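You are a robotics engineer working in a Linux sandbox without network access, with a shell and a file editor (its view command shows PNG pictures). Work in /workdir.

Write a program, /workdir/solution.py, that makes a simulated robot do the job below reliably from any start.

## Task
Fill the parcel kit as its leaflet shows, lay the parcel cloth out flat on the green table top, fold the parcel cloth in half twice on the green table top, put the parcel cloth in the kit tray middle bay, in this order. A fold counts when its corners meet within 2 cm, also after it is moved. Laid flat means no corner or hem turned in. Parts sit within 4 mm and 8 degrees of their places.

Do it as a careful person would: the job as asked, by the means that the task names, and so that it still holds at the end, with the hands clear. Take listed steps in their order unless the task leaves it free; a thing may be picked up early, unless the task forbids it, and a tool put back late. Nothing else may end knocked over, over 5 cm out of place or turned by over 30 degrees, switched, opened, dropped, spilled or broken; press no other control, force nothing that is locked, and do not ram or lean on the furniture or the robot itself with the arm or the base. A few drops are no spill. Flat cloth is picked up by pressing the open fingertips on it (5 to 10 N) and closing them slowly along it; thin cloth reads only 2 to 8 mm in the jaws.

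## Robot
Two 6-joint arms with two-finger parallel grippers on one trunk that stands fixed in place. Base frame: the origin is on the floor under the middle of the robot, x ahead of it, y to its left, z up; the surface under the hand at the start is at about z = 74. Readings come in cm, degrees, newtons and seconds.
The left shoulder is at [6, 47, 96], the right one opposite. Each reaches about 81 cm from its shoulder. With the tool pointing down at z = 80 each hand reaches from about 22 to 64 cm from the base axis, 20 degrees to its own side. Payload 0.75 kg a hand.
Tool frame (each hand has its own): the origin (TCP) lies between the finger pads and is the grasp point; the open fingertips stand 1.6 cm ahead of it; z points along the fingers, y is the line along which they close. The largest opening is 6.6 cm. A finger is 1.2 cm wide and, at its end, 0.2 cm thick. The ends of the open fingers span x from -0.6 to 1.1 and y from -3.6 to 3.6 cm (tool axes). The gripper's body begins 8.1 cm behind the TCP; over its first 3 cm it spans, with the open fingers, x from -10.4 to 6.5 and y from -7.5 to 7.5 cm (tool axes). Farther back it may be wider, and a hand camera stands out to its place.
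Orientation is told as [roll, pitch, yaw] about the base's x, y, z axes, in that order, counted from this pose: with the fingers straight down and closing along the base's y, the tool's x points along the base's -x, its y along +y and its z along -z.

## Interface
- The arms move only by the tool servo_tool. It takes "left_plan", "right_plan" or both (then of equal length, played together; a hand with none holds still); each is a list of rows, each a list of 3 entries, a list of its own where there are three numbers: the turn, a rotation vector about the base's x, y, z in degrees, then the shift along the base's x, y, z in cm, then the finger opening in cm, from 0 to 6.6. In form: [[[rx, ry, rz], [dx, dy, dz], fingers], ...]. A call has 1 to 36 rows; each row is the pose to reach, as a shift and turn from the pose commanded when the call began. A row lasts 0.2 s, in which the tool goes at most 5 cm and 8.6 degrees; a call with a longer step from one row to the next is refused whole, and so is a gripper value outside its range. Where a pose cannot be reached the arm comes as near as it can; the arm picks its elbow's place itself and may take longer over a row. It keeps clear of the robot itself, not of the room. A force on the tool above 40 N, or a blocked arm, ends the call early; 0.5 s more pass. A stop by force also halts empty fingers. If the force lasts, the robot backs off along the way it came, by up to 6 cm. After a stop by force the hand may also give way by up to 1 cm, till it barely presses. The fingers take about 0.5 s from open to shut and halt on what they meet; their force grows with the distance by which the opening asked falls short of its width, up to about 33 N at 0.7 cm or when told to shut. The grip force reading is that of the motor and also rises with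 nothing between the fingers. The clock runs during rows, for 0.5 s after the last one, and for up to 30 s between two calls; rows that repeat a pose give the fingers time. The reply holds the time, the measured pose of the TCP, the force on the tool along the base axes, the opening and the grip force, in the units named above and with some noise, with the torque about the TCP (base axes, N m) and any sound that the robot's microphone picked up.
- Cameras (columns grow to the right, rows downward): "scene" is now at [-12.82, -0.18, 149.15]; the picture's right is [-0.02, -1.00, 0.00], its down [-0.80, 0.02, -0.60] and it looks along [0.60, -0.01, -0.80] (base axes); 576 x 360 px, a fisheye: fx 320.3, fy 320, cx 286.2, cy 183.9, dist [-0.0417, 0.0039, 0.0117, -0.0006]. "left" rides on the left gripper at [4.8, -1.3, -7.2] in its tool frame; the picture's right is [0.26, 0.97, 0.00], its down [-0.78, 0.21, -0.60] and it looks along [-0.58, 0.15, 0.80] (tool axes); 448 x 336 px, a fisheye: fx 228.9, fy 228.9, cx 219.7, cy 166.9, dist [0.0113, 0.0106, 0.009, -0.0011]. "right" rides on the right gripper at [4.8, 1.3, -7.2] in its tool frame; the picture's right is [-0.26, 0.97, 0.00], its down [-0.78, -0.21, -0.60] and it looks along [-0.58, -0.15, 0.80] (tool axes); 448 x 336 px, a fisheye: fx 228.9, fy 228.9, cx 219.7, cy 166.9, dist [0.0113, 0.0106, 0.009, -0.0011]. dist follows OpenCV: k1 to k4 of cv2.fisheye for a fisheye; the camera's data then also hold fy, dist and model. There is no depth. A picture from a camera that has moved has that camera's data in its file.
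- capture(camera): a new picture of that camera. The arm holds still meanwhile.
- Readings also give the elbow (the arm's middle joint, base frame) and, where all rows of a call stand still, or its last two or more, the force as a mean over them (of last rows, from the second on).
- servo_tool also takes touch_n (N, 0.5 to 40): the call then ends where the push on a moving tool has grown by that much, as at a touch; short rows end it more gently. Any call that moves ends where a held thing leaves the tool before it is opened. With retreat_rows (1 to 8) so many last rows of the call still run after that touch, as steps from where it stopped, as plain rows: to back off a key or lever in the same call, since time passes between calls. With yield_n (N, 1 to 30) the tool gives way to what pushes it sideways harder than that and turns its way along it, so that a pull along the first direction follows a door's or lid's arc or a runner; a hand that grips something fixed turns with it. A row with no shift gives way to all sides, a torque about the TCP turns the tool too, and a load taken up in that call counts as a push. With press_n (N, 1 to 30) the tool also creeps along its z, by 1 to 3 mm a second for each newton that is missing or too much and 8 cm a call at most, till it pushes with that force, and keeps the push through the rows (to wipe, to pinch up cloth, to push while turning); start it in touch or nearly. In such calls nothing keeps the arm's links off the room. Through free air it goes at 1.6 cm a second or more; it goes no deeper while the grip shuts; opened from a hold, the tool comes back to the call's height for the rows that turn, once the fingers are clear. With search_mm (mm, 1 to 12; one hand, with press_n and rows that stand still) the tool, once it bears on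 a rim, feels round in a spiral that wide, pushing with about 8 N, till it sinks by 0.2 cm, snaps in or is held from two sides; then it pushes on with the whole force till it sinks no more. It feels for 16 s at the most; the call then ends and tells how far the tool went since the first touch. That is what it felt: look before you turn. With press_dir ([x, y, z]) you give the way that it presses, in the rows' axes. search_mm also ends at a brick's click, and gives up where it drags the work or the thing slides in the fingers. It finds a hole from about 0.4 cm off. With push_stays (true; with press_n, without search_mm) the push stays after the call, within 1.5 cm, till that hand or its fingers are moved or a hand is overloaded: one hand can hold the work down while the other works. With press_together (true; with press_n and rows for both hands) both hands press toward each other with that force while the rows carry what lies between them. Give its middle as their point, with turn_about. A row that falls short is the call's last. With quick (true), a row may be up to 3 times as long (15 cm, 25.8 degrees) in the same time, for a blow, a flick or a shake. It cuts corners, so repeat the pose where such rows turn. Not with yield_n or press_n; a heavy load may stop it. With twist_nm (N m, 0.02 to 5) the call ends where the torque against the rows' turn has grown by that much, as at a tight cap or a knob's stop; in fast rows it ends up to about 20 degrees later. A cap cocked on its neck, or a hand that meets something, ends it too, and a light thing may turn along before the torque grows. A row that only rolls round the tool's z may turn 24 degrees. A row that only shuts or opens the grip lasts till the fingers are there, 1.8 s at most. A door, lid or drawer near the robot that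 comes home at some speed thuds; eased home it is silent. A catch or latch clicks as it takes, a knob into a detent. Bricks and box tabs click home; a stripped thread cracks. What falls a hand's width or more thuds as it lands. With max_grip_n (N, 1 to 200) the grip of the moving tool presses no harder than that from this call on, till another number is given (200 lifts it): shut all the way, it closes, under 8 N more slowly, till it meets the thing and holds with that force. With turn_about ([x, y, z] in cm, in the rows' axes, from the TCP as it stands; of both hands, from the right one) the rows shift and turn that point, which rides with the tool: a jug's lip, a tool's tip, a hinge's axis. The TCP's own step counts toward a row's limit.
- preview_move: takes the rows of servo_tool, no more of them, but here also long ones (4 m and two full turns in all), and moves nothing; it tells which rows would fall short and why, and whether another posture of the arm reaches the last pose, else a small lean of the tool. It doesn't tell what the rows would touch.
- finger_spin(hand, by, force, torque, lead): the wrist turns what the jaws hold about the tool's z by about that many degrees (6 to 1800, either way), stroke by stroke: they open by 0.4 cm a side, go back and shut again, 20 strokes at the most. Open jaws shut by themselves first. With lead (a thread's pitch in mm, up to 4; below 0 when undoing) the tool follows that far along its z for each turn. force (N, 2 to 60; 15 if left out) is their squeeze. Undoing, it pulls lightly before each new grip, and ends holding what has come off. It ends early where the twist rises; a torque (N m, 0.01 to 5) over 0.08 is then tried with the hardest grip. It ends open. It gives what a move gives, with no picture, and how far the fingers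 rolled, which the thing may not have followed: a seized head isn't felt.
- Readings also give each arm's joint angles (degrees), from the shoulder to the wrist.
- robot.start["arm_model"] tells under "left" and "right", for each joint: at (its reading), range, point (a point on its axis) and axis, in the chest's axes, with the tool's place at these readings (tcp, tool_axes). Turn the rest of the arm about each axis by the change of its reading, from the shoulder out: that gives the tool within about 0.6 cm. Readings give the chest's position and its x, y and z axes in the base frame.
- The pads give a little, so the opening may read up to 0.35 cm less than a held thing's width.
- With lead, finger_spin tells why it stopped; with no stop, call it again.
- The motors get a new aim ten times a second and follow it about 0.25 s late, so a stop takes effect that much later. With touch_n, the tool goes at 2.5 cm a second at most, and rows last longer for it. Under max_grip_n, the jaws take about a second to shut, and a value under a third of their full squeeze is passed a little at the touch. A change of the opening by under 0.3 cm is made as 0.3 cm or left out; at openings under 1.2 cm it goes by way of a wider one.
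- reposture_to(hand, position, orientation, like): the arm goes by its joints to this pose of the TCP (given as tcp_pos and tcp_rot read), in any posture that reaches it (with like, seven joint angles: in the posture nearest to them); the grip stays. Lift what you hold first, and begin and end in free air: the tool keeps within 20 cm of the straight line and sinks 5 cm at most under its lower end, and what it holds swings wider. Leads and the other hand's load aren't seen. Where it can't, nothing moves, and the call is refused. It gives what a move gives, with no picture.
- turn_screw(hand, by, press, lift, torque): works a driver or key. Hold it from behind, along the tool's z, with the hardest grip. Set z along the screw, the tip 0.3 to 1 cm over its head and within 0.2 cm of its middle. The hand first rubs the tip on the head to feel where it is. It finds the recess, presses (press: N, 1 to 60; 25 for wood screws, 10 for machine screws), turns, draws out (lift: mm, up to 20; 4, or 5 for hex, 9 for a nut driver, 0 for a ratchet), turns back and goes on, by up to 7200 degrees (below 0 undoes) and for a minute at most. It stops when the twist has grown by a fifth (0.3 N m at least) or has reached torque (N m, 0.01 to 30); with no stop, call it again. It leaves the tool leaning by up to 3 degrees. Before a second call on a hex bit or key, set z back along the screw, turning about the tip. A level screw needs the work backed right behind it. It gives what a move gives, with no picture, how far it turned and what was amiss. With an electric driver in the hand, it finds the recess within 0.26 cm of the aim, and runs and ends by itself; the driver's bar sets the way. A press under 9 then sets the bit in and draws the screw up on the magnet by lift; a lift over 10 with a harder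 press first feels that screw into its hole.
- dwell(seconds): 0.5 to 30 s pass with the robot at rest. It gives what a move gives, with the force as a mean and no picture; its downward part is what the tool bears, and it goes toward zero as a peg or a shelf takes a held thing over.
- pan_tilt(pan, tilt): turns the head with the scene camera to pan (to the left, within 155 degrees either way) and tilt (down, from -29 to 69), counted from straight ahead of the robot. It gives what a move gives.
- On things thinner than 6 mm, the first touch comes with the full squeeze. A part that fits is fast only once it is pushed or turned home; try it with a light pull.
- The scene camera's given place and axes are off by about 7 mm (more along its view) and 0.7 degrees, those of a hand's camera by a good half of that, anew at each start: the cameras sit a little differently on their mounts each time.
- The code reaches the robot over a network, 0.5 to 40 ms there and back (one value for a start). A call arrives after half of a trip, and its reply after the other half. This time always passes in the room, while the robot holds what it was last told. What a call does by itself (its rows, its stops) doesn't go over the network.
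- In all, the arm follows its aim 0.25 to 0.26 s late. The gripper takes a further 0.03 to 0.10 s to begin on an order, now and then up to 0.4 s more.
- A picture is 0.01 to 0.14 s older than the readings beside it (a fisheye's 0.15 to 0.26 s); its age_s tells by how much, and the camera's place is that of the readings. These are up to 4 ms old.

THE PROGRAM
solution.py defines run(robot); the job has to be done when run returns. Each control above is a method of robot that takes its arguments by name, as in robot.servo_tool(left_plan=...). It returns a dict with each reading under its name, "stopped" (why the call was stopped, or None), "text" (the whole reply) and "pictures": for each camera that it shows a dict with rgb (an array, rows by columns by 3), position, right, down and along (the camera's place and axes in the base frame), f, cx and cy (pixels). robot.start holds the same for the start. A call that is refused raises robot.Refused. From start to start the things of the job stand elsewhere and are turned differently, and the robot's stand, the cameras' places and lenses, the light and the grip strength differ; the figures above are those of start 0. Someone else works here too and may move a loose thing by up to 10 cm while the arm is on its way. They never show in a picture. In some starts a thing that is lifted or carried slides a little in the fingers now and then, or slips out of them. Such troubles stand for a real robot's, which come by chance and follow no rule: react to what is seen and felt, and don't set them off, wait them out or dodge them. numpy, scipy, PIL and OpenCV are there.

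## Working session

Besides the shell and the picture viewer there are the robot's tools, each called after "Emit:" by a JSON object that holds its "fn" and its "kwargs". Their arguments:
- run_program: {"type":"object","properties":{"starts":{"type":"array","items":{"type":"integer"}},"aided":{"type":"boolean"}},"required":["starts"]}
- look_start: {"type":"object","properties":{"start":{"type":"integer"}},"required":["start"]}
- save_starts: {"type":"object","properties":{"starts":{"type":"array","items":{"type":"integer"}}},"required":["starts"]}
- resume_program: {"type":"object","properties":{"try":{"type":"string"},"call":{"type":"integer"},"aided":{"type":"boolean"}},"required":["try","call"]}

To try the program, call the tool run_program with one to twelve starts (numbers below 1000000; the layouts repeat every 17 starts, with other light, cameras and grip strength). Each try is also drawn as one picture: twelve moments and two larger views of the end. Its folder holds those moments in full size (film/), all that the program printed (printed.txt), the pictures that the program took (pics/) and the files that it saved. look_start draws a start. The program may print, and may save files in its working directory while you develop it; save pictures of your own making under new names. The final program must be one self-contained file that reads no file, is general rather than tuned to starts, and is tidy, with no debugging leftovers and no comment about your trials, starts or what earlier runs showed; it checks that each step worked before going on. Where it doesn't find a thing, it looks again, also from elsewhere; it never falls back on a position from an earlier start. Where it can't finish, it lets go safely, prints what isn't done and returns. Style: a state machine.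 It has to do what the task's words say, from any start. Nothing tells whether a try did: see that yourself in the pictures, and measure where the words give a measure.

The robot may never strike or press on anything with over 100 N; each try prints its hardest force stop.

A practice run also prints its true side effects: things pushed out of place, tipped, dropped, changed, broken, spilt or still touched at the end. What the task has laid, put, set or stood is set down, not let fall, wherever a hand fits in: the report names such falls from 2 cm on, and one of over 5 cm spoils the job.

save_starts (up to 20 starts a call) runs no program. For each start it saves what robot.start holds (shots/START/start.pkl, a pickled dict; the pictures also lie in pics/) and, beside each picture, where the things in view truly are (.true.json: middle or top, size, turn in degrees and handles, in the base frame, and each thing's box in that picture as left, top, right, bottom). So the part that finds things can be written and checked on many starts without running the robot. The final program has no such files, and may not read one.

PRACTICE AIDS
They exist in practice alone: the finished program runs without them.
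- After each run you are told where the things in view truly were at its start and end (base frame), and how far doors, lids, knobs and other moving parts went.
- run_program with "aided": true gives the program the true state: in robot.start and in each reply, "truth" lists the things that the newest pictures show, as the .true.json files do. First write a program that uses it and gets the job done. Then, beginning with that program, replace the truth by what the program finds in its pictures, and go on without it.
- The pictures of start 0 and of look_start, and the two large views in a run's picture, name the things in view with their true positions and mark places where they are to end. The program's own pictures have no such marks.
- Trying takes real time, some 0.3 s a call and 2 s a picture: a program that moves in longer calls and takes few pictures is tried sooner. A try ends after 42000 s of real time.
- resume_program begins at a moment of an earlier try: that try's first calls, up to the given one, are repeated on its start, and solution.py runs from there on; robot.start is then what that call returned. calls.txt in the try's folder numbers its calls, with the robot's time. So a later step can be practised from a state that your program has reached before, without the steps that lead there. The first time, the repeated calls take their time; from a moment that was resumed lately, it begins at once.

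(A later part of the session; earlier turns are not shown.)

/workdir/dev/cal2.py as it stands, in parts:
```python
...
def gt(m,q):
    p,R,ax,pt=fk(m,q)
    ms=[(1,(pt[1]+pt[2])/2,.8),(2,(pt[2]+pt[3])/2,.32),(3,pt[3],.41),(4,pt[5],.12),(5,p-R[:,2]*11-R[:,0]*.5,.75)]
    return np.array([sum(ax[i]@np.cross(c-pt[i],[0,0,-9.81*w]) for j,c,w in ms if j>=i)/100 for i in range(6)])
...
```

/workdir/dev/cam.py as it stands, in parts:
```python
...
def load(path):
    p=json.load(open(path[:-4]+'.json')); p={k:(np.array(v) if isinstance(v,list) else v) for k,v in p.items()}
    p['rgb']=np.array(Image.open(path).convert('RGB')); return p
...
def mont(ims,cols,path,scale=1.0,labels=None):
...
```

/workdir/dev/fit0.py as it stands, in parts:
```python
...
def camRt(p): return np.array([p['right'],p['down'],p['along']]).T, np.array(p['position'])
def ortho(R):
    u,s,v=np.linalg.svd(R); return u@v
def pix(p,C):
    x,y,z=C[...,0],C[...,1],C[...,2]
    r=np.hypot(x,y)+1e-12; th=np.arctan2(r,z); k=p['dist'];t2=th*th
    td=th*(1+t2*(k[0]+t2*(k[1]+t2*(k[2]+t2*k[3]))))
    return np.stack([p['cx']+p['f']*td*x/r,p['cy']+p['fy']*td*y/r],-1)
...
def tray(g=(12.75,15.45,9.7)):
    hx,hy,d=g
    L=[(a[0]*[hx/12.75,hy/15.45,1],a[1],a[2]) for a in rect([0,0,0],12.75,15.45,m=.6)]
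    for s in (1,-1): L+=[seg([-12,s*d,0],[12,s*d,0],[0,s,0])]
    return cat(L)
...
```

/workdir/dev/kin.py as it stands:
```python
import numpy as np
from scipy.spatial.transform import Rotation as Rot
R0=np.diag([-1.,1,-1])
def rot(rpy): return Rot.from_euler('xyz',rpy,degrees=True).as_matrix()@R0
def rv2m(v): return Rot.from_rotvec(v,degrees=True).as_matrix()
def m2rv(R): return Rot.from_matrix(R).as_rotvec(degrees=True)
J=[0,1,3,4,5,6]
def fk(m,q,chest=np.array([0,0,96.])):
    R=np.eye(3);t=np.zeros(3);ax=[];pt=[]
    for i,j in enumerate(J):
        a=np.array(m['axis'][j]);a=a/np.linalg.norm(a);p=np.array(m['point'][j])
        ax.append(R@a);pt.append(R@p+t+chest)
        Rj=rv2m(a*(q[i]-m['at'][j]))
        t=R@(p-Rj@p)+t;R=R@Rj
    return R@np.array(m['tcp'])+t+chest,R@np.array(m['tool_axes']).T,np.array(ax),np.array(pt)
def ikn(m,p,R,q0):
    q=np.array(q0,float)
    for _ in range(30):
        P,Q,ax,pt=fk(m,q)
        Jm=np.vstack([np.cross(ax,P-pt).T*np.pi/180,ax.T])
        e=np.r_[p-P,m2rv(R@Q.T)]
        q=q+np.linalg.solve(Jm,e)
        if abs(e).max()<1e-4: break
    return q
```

```bash
cd /workdir; cat > dev/cal4.py <<'E'
import sys,pickle; sys.path.insert(0,'/workdir/dev')
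from fit0 import *
from cal2g import gt
np.set_printoptions(suppress=True,linewidth=200,precision=2)
O=pickle.load(open('/workdir/dev/cal1.pkl','rb'))
for s in (0,7,10):
  for h in ('left','right'):
    V=[O[s,h,i] for i in [1,2,7,10]+list(range(13,25))]
    m=V[0]['model']
    for v in V:
        v['tp']=np.array(v['st'][h+'_tcp_pos']);v['tR']=rot(v['st'][h+'_tcp_rot'])
        v['q']=np.array(v['st'][h+'_joint angles'])[J];v['q']=(v['q']+ikn(m,v['tp'],v['tR'],v['q']))/2
        v['p'],v['Rq'],v['ax'],v['pt']=fk(m,v['q']);v['tau']=gt(m,v['q'])
    A=np.vstack([np.hstack([v['tR'],np.eye(3)]) for v in V]);b=np.concatenate([v['tc']-v['tp'] for v in V])
    x=np.linalg.lstsq(A,b,rcond=None)[0];print(s,h,'mount/world',x,(A@x-b).std())
    if h=='left': continue
    Rm=ortho(sum(v['tR'].T@v['Rc'] for v in V));tm=np.array([4.8,1.3,-7.2])
    def cam(x,v):
        p,R,_,_=fk(m,v['q']+x[:6]+x[18:24]*v['tau']+x[24:30]*np.tanh(v['tau']/.03));p=p+v['tp']-v['p']
        return R@rv2m(x[6:9])@Rm,p+R@(tm+x[9:12])+x[15:18]
    for mode in (0,1,2,3,4):
        w=np.r_[[4]*6,[.4]*6,[.02]*3,[1 if mode>0 else 1e-4]*3,[1 if mode>1 else 1e-4]*6,[1 if mode>2 else 1e-4]*6,[1 if mode>3 else 1e-4]*4]
        def f(x):
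            r=[]
            for v in V:
                Rc,tc=cam(x,v);q,n,ok=v['ms'];I=dict(v['intr'])
                I['f']*=1+x[30]/100;I['fy']*=1+x[30]/100;I['cx']+=x[31];I['cy']+=x[32];I['dist']=I['dist']+[x[33]/100,0,0,0]
                P=tray(np.array([12.75,15.45,9.7])+x[12:15])[0][ok]+v['to']
                r.append(((pix(I,(P-tc)@Rc)-q[ok])*n[ok]).sum(1)/2)
            return np.r_[np.concatenate(r),x/w]
        S=least_squares(f,np.zeros(34),x_scale=w)
        print('   ',mode,'rms px %.2f'%(S.fun[:-34].std()*2),[a.round(2).tolist() for a in np.split(S.x,[6,9,12,15,18,24,30])][:4+mode])
E
sed -n '1,2p;5,8p' dev/cal2.py > dev/cal2g.py; time python3 dev/cal4.py
```

```text
0 left mount/world [ 4.84 -1.27 -7.25 -0.01 -0.03 -0.04] 0.01582036254311333
0 right mount/world [ 4.84  1.28 -7.27 -0.18  0.1  -0.06] 0.014628274384192138
    0 rms px 0.54 [[1.44, -0.31, 1.04, -3.67, -1.86, -5.41], [-0.28, 0.52, -0.07], [-0.16, 0.19, -0.84], [-0.01, 0.0, 0.0]]
    1 rms px 0.51 [[0.57, 0.11, 0.7, -3.78, -1.91, -6.22], [-0.18, 0.46, -0.08], [-0.14, 0.13, -0.68], [-0.01, 0.0, 0.0], [-0.38, 0.43, 0.21]]
    2 rms px 0.50 [[0.78, 0.28, 1.23, -3.69, -2.13, -6.04], [-0.21, 0.47, -0.08], [-0.15, 0.13, -0.35], [-0.01, 0.0, 0.0], [-0.19, 0.36, 0.7], [0.0, -0.02, -0.09, 0.92, 0.28, 0.16]]
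    3 rms px 0.48 [[0.97, -0.15, 1.38, -3.66, -1.94, -5.87], [-0.24, 0.48, -0.07], [-0.15, 0.14, -0.4], [-0.01, 0.0, 0.0], [-0.05, 0.29, 0.55], [-0.0, 0.02, -0.14, 1.34, 0.44, 0.01], [-0.0, -0.01, 0.09, -0.05, -0.0, 0.46]]
    4 rms px 0.46 [[1.02, -0.72, 1.77, -3.7, -2.04, -5.77], [-0.17, 0.38, -0.07], [-0.34, 0.07, -0.25], [-0.01, 0.01, 0.0], [0.1, 0.36, 0.48], [-0.0, 0.11, -0.15, 1.65, 0.68, 0.01], [0.0, -0.05, 0.11, -0.07, 0.01, 0.36], [-1.38, -0.33, 0.96, 0.56]]
7 left mount/world [ 4.84 -1.28 -7.25  0.02  0.02 -0.03] 0.011992353426160276
7 right mount/world [ 4.82  1.29 -7.24  0.11 -0.09 -0.03] 0.01511551511044802
    0 rms px 0.39 [[-1.03, -0.07, -0.2, 1.69, 0.51, -1.42], [0.25, -0.01, -0.07], [-0.21, 0.59, 0.17], [-0.0, 0.01, 0.01]]
    1 rms px 0.28 [[-0.5, 0.17, 0.56, 1.74, -0.34, -0.97], [0.24, 0.01, -0.07], [-0.18, 0.65, 0.19], [-0.01, 0.0, 0.01], [0.33, -0.2, 0.48]]
    2 rms px 0.27 [[-0.53, -0.44, 1.66, 1.72, -0.22, -0.99], [0.23, 0.05, -0.07], [-0.17, 0.63, -0.04], [-0.01, 0.0, 0.01], [0.38, -0.14, 0.15], [-0.0, 0.07, -0.3, -0.22, -0.12, -0.01]]
    3 rms px 0.26 [[-0.56, -0.36, 1.45, 1.71, -0.23, -1.02], [0.23, 0.04, -0.07], [-0.17, 0.63, -0.03], [-0.01, 0.0, 0.01], [0.37, -0.12, 0.18], [-0.0, 0.06, -0.26, -0.28, -0.15, -0.0], [0.0, -0.02, 0.09, 0.01, 0.01, -0.06]]
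    4 rms px 0.25 [[-0.54, -0.62, 1.58, 1.7, -0.29, -1.0], [0.23, 0.05, -0.07], [-0.26, 0.59, 0.06], [-0.01, 0.01, 0.01], [0.44, -0.1, 0.13], [0.0, 0.11, -0.26, -0.17, -0.05, -0.01], [-0.0, -0.04, 0.1, 0.01, 0.01, -0.16], [-0.7, -0.12, 0.04, 0.13]]
10 left mount/world [ 4.83 -1.27 -7.26 -0.01  0.02 -0.05] 0.01536480434330876
10 right mount/world [ 4.83  1.28 -7.24  0.17  0.12 -0.02] 0.013949377040236334
    0 rms px 0.34 [[-0.93, 0.22, -0.15, 2.17, 0.38, -2.48], [0.05, 0.05, -0.04], [0.19, 0.26, -0.44], [-0.0, -0.0, 0.0]]
    1 rms px 0.32 [[-0.9, 0.36, -0.44, 2.15, 0.48, -2.44], [0.02, 0.02, -0.04], [0.17, 0.25, -0.34], [-0.0, -0.0, 0.0], [-0.14, -0.04, 0.04]]
    2 rms px 0.29 [[-0.77, 0.42, 1.05, 2.18, 0.25, -2.34], [0.0, 0.03, -0.04], [0.19, 0.24, -0.27], [-0.0, 0.0, 0.01], [-0.02, -0.08, 0.22], [-0.0, -0.02, -0.39, 0.38, -0.16, 0.21]]
    3 rms px 0.29 [[-0.77, 0.31, 1.07, 2.19, 0.3, -2.35], [0.01, 0.03, -0.04], [0.18, 0.24, -0.26], [-0.0, 0.0, 0.01], [-0.0, -0.08, 0.2], [-0.0, -0.01, -0.41, 0.38, -0.17, 0.01], [0.0, 0.02, 0.07, 0.01, 0.01, 0.43]]
    4 rms px 0.28 [[-0.76, 0.14, 1.17, 2.19, 0.25, -2.39], [-0.06, -0.03, -0.04], [0.12, 0.24, -0.21], [-0.0, 0.0, 0.01], [0.05, -0.06, 0.18], [0.0, 0.02, -0.41, 0.45, -0.1, 0.01], [-0.0, 0.01, 0.07, 0.0, 0.01, 0.37], [-0.45, 0.45, 0.23, 0.1]]
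real	0m17.337s
user	0m25.283s
sys	0m0.077s
```

```bash
cd /workdir
cat > solution.py <<'E'
import sys; sys.path.insert(0,'/workdir/dev')
import numpy as np, time, pickle
from kin import *
def run(robot):
    st=robot.start
    cmd={h:[np.array(st[h+'_tcp_pos'])+[0,0,.4],R0] for h in ('left','right')}
    T=st['truth']
    log=[dict(st=st)]
    def go(goals,cams=(),hold=1):
        nonlocal st
        n=1;D={}
        for h,(p,R,g) in goals.items():
            rv=m2rv(R@cmd[h][1].T);d=np.array(p)-cmd[h][0];D[h]=(rv,d,g)
            n=max(n,int(max(np.linalg.norm(rv)/8,np.linalg.norm(d)/4))+1)
            cmd[h]=[np.array(p,float),R]
        st=robot.servo_tool(**{h+'_plan':[[list(rv*min(1,(i+1)/n)),list(d*min(1,(i+1)/n)),g] for i in range(n+hold)] for h,(rv,d,g) in D.items()})
        e=dict(st=st,cmd={h:list(cmd[h]) for h in cmd},pics={})
        for h in cams: e['pics'][h]=robot.capture(camera=h)['pictures'][h]
        log.append(e)
        if st['stopped']: print(st['stopped'])
    def R(yaw,pitch,roll=0): return rv2m([0,0,yaw])@rv2m([0,pitch,0])@rv2m([roll,0,0])@R0
    def near(n,xy): return np.array(min((t for t in T if t['name']==n),key=lambda t:np.hypot(*(np.array(t['centre'][:2])-xy)))['centre'])
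    def look(c,yaw,pitch,d):
        Rm=R(yaw,pitch); a=Rm@np.array([-.58,0,.8]); return (c-a*d-Rm@np.array([4.8,0,-7.2]),Rm,6.6)
    for (a,xa),(b,xb) in [(('parcel seal',[37,17]),('gum bottle',[49,-13])),(('thread reel',[44,43]),('candle',[42,-8]))]:
        for yaw,pitch,d in ((0,20,19),(-30,-5,21),(30,-5,21)):
            go({'left':look(near(a,xa)+[0,0,2],yaw-20,pitch,d),'right':look(near(b,xb)+[0,0,2],yaw+20,pitch,d)},('left','right'))
    go({'left':([30,12,100],R(-90,10),6.6),'right':([32,-35,98],R(90,10),6.6)},('left','right'))
    go({'left':([40,12,95],R(-170,0),6.6),'right':([45,-33,92],R(170,0),6.6)},('left','right'))
    go({'left':([25,60,105],R(-80,0),6.6),'right':([30,-50,105],R(80,0),6.6)})
    robot.pan_tilt(pan=-10,tilt=35)
    go({'right':([35,-15,112],R(50,0),6.6)})
    for yaw in range(-110,200,30): go({'right':([35,-15,112],R(yaw,0),6.6)} if yaw>-110 else {'right':([35,-15,112],R(-110,0),6.6)},('scene',))
    for yaw,pitch,roll in ((90,0,0),(0,-70,0),(0,-70,40),(0,-70,-40),(0,30,0),(90,0,30)): go({'right':([40,-15,118],R(yaw,pitch,roll),6.6)},('scene',))
    pickle.dump(log,open('log.pkl','wb'))
E
```

```text
(no output)
```

Emit:
{"fn": "run_program", "kwargs": {"starts": [0], "aided": true}}

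```text
start 0: the program ran to its end; ended at 63 s after 61 calls; force stops 0; side effects: none; picture: runs/004_start0/film.png
truly, at the start (base frame, cm): black foam block middle [31.9, 47.0, 76.0], turned 25.0 degrees; pink foam block middle [37.4, 27.6, 76.0], turned -78.0 degrees; thread reel middle [31.7, 17.3, 77.1], turned -95.0 degrees; gum bottle middle [49.0, -13.1, 77.9], turned -147.0 degrees; gum bottle middle [25.4, 0.3, 77.9], turned 121.0 degrees; thread reel middle [44.3, 42.9, 77.1], turned 8.0 degrees; candle middle [20.9, 21.1, 78.2], turned -86.0 degrees; wax stick middle [23.5, 11.9, 74.8], turned -105.0 degrees; parcel seal middle [37.6, 17.2, 78.2], turned 145.0 degrees; wax stick middle [32.1, -0.3, 74.8], turned -114.0 degrees; candle middle [42.1, -8.7, 78.2], turned -118.0 degrees; parcel cloth middle [46.1, 7.1, 75.7], its own corners [[35.1, 14.5, 74.1], [46.9, 14.5, 74.1], [61.2, 4.0, 74.1], [42.1, -6.3, 74.1]], 32% lying open; green table top top [47.0, 0.0, 74.0], turned -90.0 degrees; kit tray middle bay top [34.0, -33.0, 74.4], turned -90.0 degrees; parcel kit leaflet middle [62.2, 37.2, 87.3], turned -89.0 degrees; kit tray middle [34.0, -33.0, 75.5], turned -90.0 degrees
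truly, at the end (base frame, cm): black foam block middle [31.9, 47.0, 76.0], turned 25.0 degrees; pink foam block middle [37.4, 27.6, 76.0], turned -78.0 degrees; thread reel middle [31.7, 17.3, 77.1], turned -95.0 degrees; gum bottle middle [49.0, -13.1, 77.9], turned -147.0 degrees; gum bottle middle [25.4, 0.3, 77.9], turned 121.0 degrees; thread reel middle [44.3, 42.9, 77.1], turned 8.0 degrees; candle middle [20.9, 21.1, 78.2], turned -86.0 degrees; wax stick middle [23.5, 11.9, 74.8], turned -105.0 degrees; parcel seal middle [37.6, 17.2, 78.2], turned 145.0 degrees; wax stick middle [32.1, -0.3, 74.8], turned -114.0 degrees; candle middle [42.1, -8.7, 78.2], turned -118.0 degrees; parcel cloth middle [46.1, 7.1, 75.7], its own corners [[35.1, 14.5, 74.1], [46.9, 14.5, 74.1], [61.2, 4.0, 74.1], [42.1, -6.3, 74.1]], 32% lying open; green table top top [47.0, 0.0, 74.0], turned -90.0 degrees; kit tray middle bay top [34.0, -33.0, 74.4], turned -90.0 degrees; kit tray middle [34.0, -33.0, 75.5], turned -90.0 degrees
```

```bash
cd /workdir; python3 - <<'E'
import sys,pickle; sys.path.insert(0,'dev')
from cam import *
L=pickle.load(open('runs/004_start0/log.pkl','rb'))
ims=[L[i]['pics'][h]['rgb'] for h in ('left','right') for i in (1,2,4,5)]+[L[i]['pics'][h]['rgb'] for h in ('left','right') for i in (7,8)]
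mont(ims,4,'pics/a.png')
ims=[e['pics']['scene']['rgb'][20:230,230:440] for e in L[11:]]
mont(ims,6,'pics/b.png',1.5)
E
```

```text
(no output)
```

View /workdir/pics/a.png

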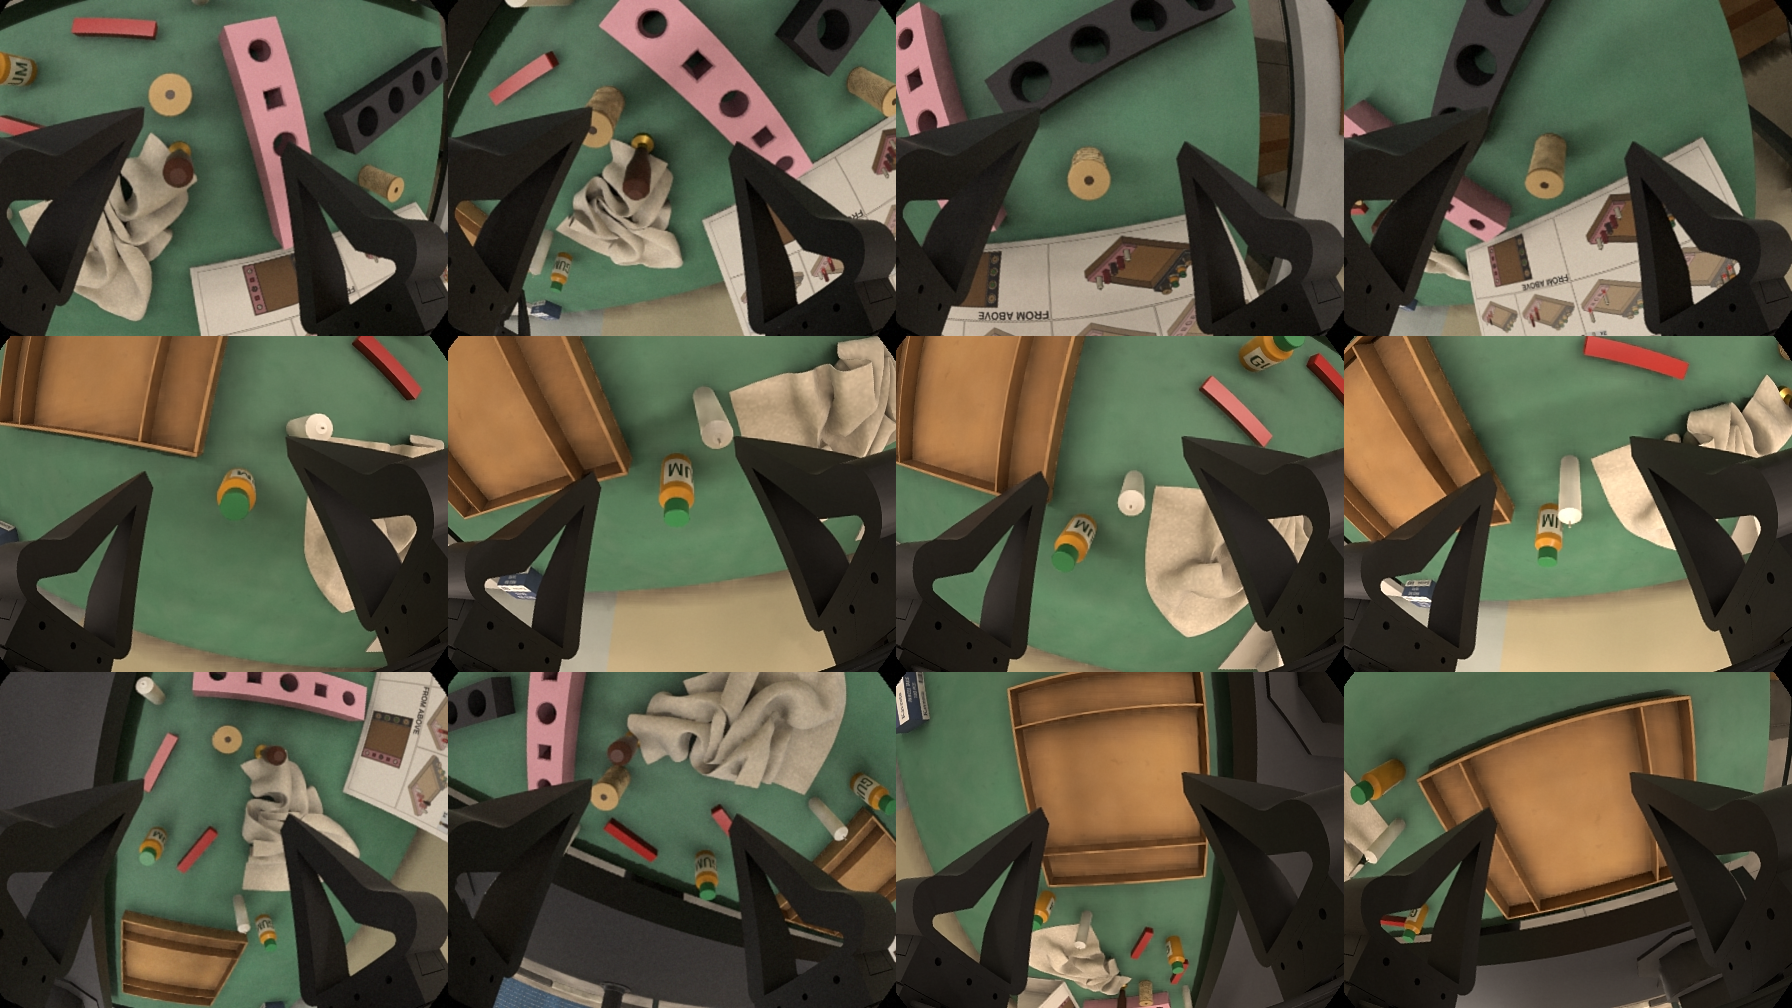

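View /workdir/pics/b.png

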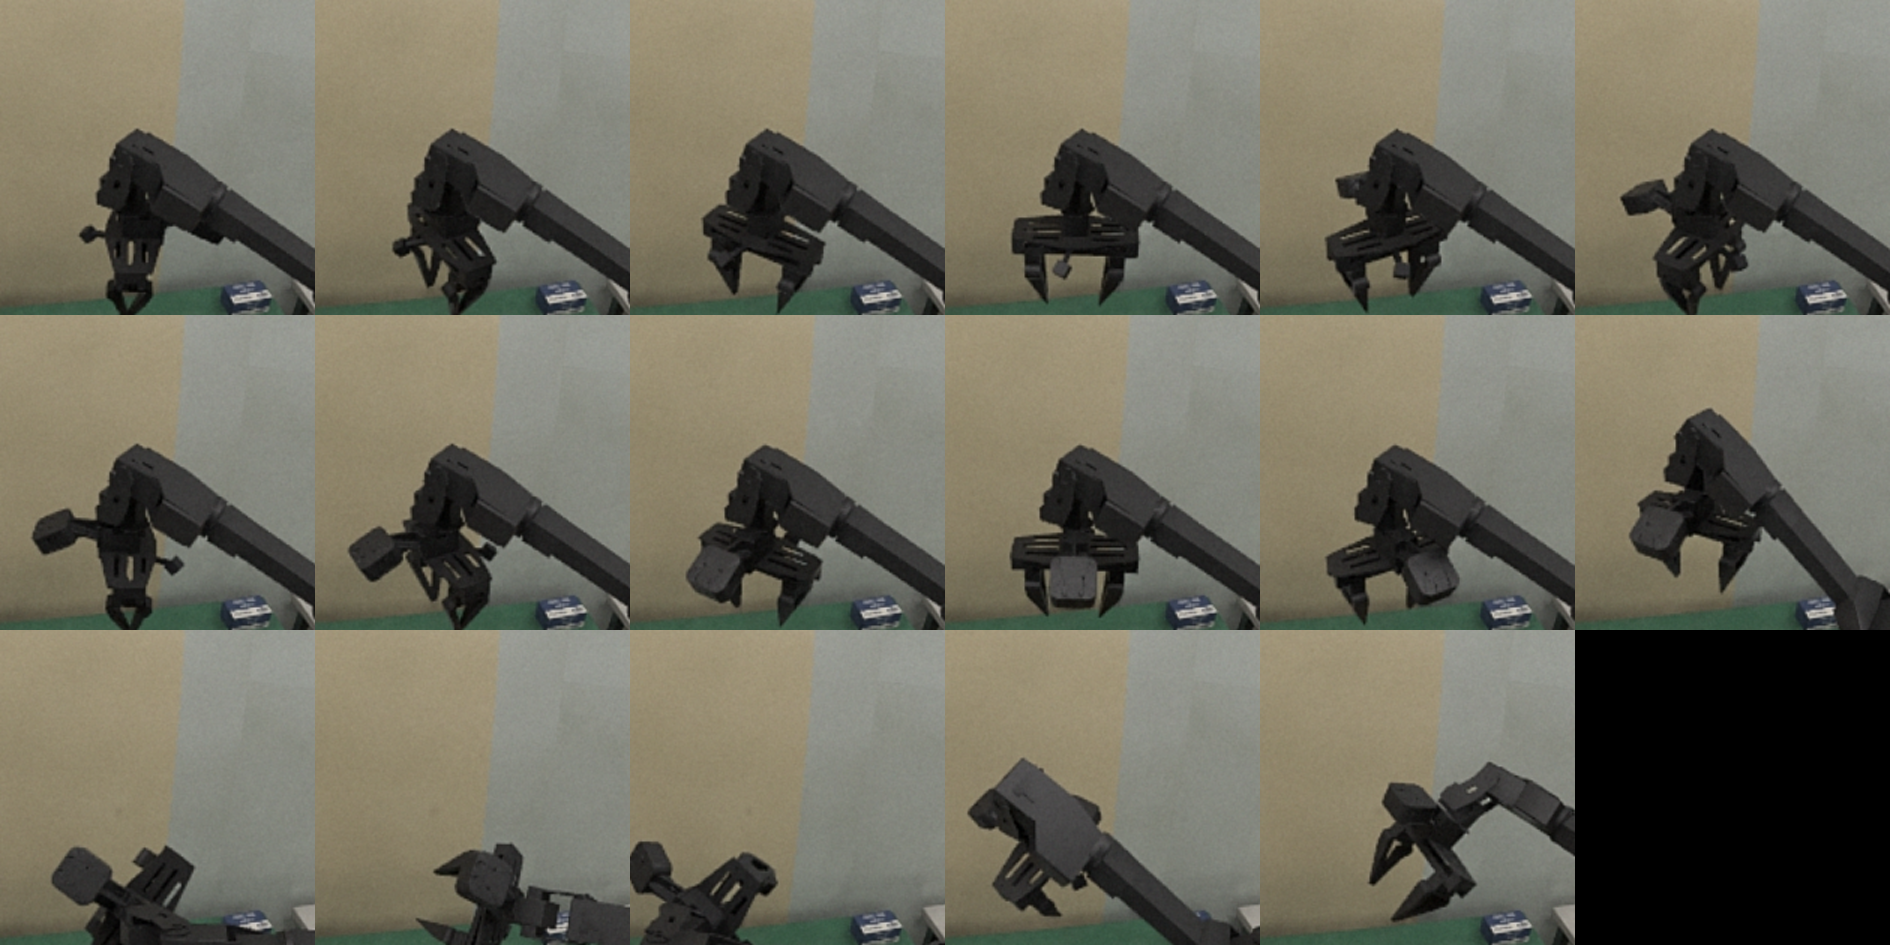

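```bash
cd /workdir; cat > dev/carve.py <<'E'
import sys,pickle; sys.path.insert(0,'/workdir/dev')
from fit0 import *
from scipy.optimize import minimize
L=pickle.load(open('runs/004_start0/log.pkl','rb'))
m=L[0]['st']['arm_model']['right'];dq=np.array([1.44,-.31,1.03,-3.67,-1.86,-5.42])
V=[]
for e in L[11:]:
    p=e['pics']['scene'];q=np.array(e['st']['right_joint angles'])[J]
    P,R,_,_=fk(m,q+dq);Rc,tc=camRt(p)
    im=p['rgb'].astype(np.float32);g=im[...,1]
    dark=np.clip((105-cv2.GaussianBlur(g,(0,0),.5))/25,0,1)*~((im[...,1]>im[...,0]*1.3)&(g>50))
    V.append((p,P,R,ortho(Rc),tc,dark.astype(np.float32)))
def carve(X,x):
    o=np.ones(len(X),np.float32)
    for p,P,R,Rc,tc,d in V:
        u=pix(p,(X@R.T+P-tc-x[:3])@Rc).astype(np.float32)
        n=len(X);pad=(-n)%1000;u=np.vstack([u,np.zeros((pad,2),np.float32)]).reshape(-1,1000,2)
        o=np.minimum(o,cv2.remap(d,u[...,0],u[...,1],1).ravel()[:n])
    return o
def grid(s): return np.stack(np.meshgrid(np.arange(-13,9,s),np.arange(-10,10,s),np.arange(-24,4,s),indexing='ij'),-1)
G=grid(.5).reshape(-1,3);G=G[G[:,2]>-8]
r=minimize(lambda x:-carve(G,x).sum(),np.zeros(3),method='Nelder-Mead',options=dict(initial_simplex=np.vstack([np.zeros(3),np.eye(3)*.7]),maxfev=80));print(r.x)
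s=.2;G=grid(s);o=carve(G.reshape(-1,3),r.x).reshape(G.shape[:3])>.4
for z in np.arange(2,-22,-1.):
    k=int(round((z+24)/s));sl=o[:,:,k];X=G[:,:,k][sl]
    if len(X):
        c=X[np.abs(X[:,1])>4.5];d=X[X[:,0]<-4.5]
        print(z,'x',X[:,0].min().round(1),X[:,0].max().round(1),'y',X[:,1].min().round(1),X[:,1].max().round(1),'outer x',(c[:,0].min().round(1),c[:,0].max().round(1)) if len(c) else '','d405 y',(d[:,1].min().round(1),d[:,1].max().round(1)) if len(d) else '')
a=(o.sum(1).T*6).clip(0,255).astype(np.uint8);b=(o.sum(0).T*6).clip(0,255).astype(np.uint8)
mont([a,b],2,'pics/a.png',4)
E
python3 dev/carve.py | sed 's/np.float64//g'
```

```text
[-2.80221857  1.85760531  2.31304973]
2.0 x 0.4 1.0 y 3.8 4.2 outer x  d405 y 
1.0 x -0.6 1.4 y -3.4 4.6 outer x ((-0.0), (1.2)) d405 y 
0.0 x -0.6 1.6 y -4.0 5.0 outer x ((-0.6), (1.4)) d405 y 
-1.0 x -1.0 1.8 y -4.4 5.6 outer x ((-1.0), (1.8)) d405 y 
-2.0 x -1.4 2.2 y -5.0 6.0 outer x ((-1.4), (2.2)) d405 y 
-3.0 x -1.8 3.2 y -5.6 6.4 outer x ((-1.8), (3.0)) d405 y 
-4.0 x -2.6 3.4 y -6.0 6.8 outer x ((-2.6), (3.4)) d405 y 
-5.0 x -3.0 3.8 y -6.6 6.8 outer x ((-3.0), (3.8)) d405 y 
-6.0 x -2.8 2.6 y -7.0 7.4 outer x ((-2.8), (2.6)) d405 y 
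-7.0 x -3.8 5.8 y -7.6 8.2 outer x ((-2.8), (2.2)) d405 y 
-8.0 x -4.0 6.6 y -7.6 8.2 outer x ((-2.8), (2.4)) d405 y 
-9.0 x -4.0 3.4 y -7.6 8.0 outer x ((-3.2), (2.6)) d405 y 
-10.0 x -11.6 3.0 y -7.4 7.4 outer x ((-2.2), (1.6)) d405 y ((-1.6), (2.4))
-11.0 x -11.8 2.8 y -6.4 3.8 outer x ((-2.2), (-0.2)) d405 y ((-2.0), (2.4))
-12.0 x -11.2 3.0 y -5.0 3.2 outer x ((-1.8), (-1.6)) d405 y ((-2.0), (3.2))
-13.0 x -9.6 4.0 y -3.6 3.2 outer x  d405 y ((-2.2), (3.2))
-14.0 x -8.0 4.2 y -2.8 3.2 outer x  d405 y ((-0.6), (3.2))
-15.0 x -4.4 4.2 y -3.2 3.6 outer x  d405 y 
-16.0 x -4.0 4.0 y -3.0 3.8 outer x  d405 y 
-17.0 x -3.4 3.8 y -2.8 3.4 outer x  d405 y 
-18.0 x -2.8 3.4 y -2.8 3.0 outer x  d405 y 
-19.0 x -2.6 2.6 y -2.4 2.6 outer x  d405 y 
-20.0 x -2.2 2.6 y -2.4 2.4 outer x  d405 y 
-21.0 x -2.0 2.2 y -2.0 2.0 outer x  d405 y 
```

View /workdir/pics/a.png

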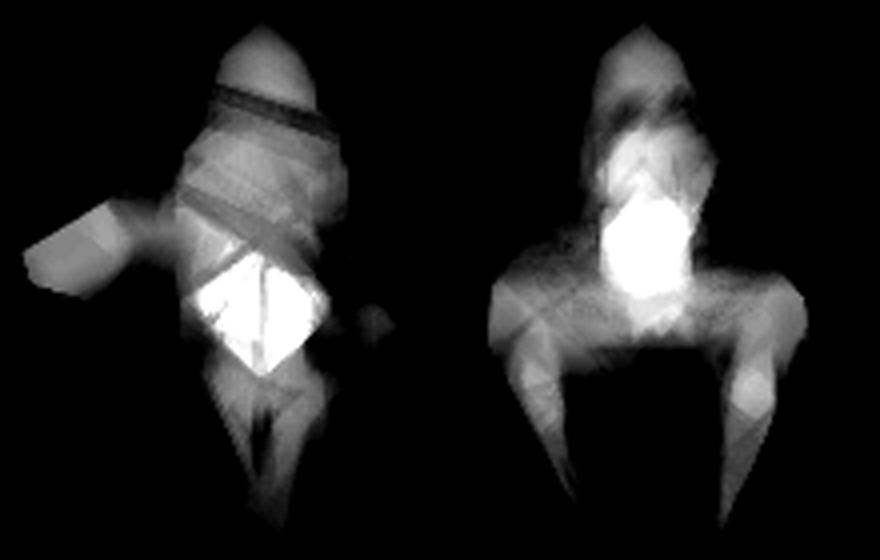

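```bash
cd /workdir
cat > dev/col.py <<'E'
import sys,pickle,json; sys.path.insert(0,'/workdir/dev')
from cam import *
def chroma(rgb):
    L=np.log(cv2.GaussianBlur(rgb.astype(np.float32),(0,0),.7)+4)
    g=(L[...,1]-L[...,0]>.2)&(L[...,1]-L[...,2]>.05)&(L[...,1]>3.9)
    t=np.median(L[g],0);L=L-t
    return np.dstack([L[...,0]-L[...,1],L[...,1]-L[...,2],L[...,1]]),np.exp(t),g.mean()
names=['black foam block','pink foam block','thread reel','gum bottle','candle','wax stick','parcel seal','parcel cloth','kit tray','parcel kit leaflet']
H={n:[np.zeros((200,200)),np.zeros((200,200))] for n in names}
for s in range(17):
    d=pickle.load(open(f'shots/{s}/start.pkl','rb'));o=[]
    for c in ('scene','left','right'):
        F,t,fr=chroma(d['pictures'][c]['rgb']);o.append((t.round().astype(int).tolist(),round(float(fr),2)))
        for th in json.load(open(f'shots/{s}/pics/000_{c}.true.json'))['things']:
            if 'box' in th and th['name'] in H:
                l,tp,r,b=th['box'];f=F[max(tp,0):b,max(l,0):r].reshape(-1,3)
                if not len(f): continue
                H[th['name']][0]+=np.histogram2d(f[:,1],f[:,0],200,[[-.75,1.75],[-.4,2.1]])[0]/len(f)
                H[th['name']][1]+=np.histogram2d(f[:,2],f[:,0],200,[[-2,1.2],[-.4,2.1]])[0]/len(f)
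    print(s,o)
ims=[];lab=[]
for k in (0,1):
  for n in names:
    h=np.log1p(cv2.GaussianBlur(H[n][k],(0,0),.7)*1500);im=cv2.applyColorMap((h/5.5*255).clip(0,255).astype(np.uint8)[::-1].copy(),cv2.COLORMAP_INFERNO)[...,::-1].copy()
    im=cv2.resize(im,(380,380))
    for a in np.arange(0,2.1,.5): x=int((a+.4)/2.5*380);im[:,x]=90
    for a in np.arange(-2,2.1,.5):
        y=380-int(((a+.75)/2.5 if k==0 else (a+2)/3.2)*380)
        if 0<=y<380: im[y]=200 if a==0 else 90
    ims.append(im);lab.append(n+(' G-B' if k==0 else ' G'))
mont(ims,5,'pics/a.png',1,lab)
E
python3 dev/col.py
```

```text
0 [([64, 91, 73], 0.12), ([78, 104, 81], 0.25), ([111, 145, 108], 0.24)]
1 [([73, 97, 72], 0.14), ([112, 149, 108], 0.32), ([101, 137, 101], 0.26)]
2 [([66, 89, 65], 0.11), ([85, 111, 82], 0.29), ([81, 106, 77], 0.25)]
3 [([75, 96, 69], 0.11), ([114, 144, 105], 0.23), ([94, 128, 92], 0.24)]
4 [([74, 102, 79], 0.14), ([106, 140, 104], 0.36), ([108, 150, 113], 0.27)]
5 [([82, 107, 80], 0.1), ([85, 116, 92], 0.28), ([73, 100, 75], 0.26)]
6 [([90, 120, 84], 0.13), ([104, 146, 106], 0.28), ([108, 145, 104], 0.26)]
7 [([77, 105, 80], 0.12), ([84, 110, 81], 0.32), ([75, 103, 78], 0.27)]
8 [([71, 96, 72], 0.13), ([88, 117, 88], 0.3), ([90, 125, 94], 0.26)]
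9 [([91, 128, 97], 0.14), ([121, 161, 122], 0.31), ([120, 164, 122], 0.27)]
10 [([65, 87, 65], 0.12), ([78, 102, 76], 0.29), ([95, 123, 91], 0.24)]
11 [([69, 92, 69], 0.12), ([103, 138, 107], 0.28), ([97, 123, 88], 0.12)]
12 [([70, 94, 71], 0.13), ([90, 124, 97], 0.36), ([76, 104, 77], 0.27)]
13 [([68, 90, 62], 0.11), ([80, 110, 79], 0.35), ([87, 115, 82], 0.27)]
14 [([69, 91, 66], 0.13), ([83, 109, 84], 0.31), ([84, 109, 81], 0.22)]
15 [([91, 123, 91], 0.13), ([115, 154, 114], 0.28), ([119, 156, 112], 0.25)]
16 [([63, 94, 76], 0.15), ([79, 112, 88], 0.31), ([94, 124, 92], 0.27)]
```

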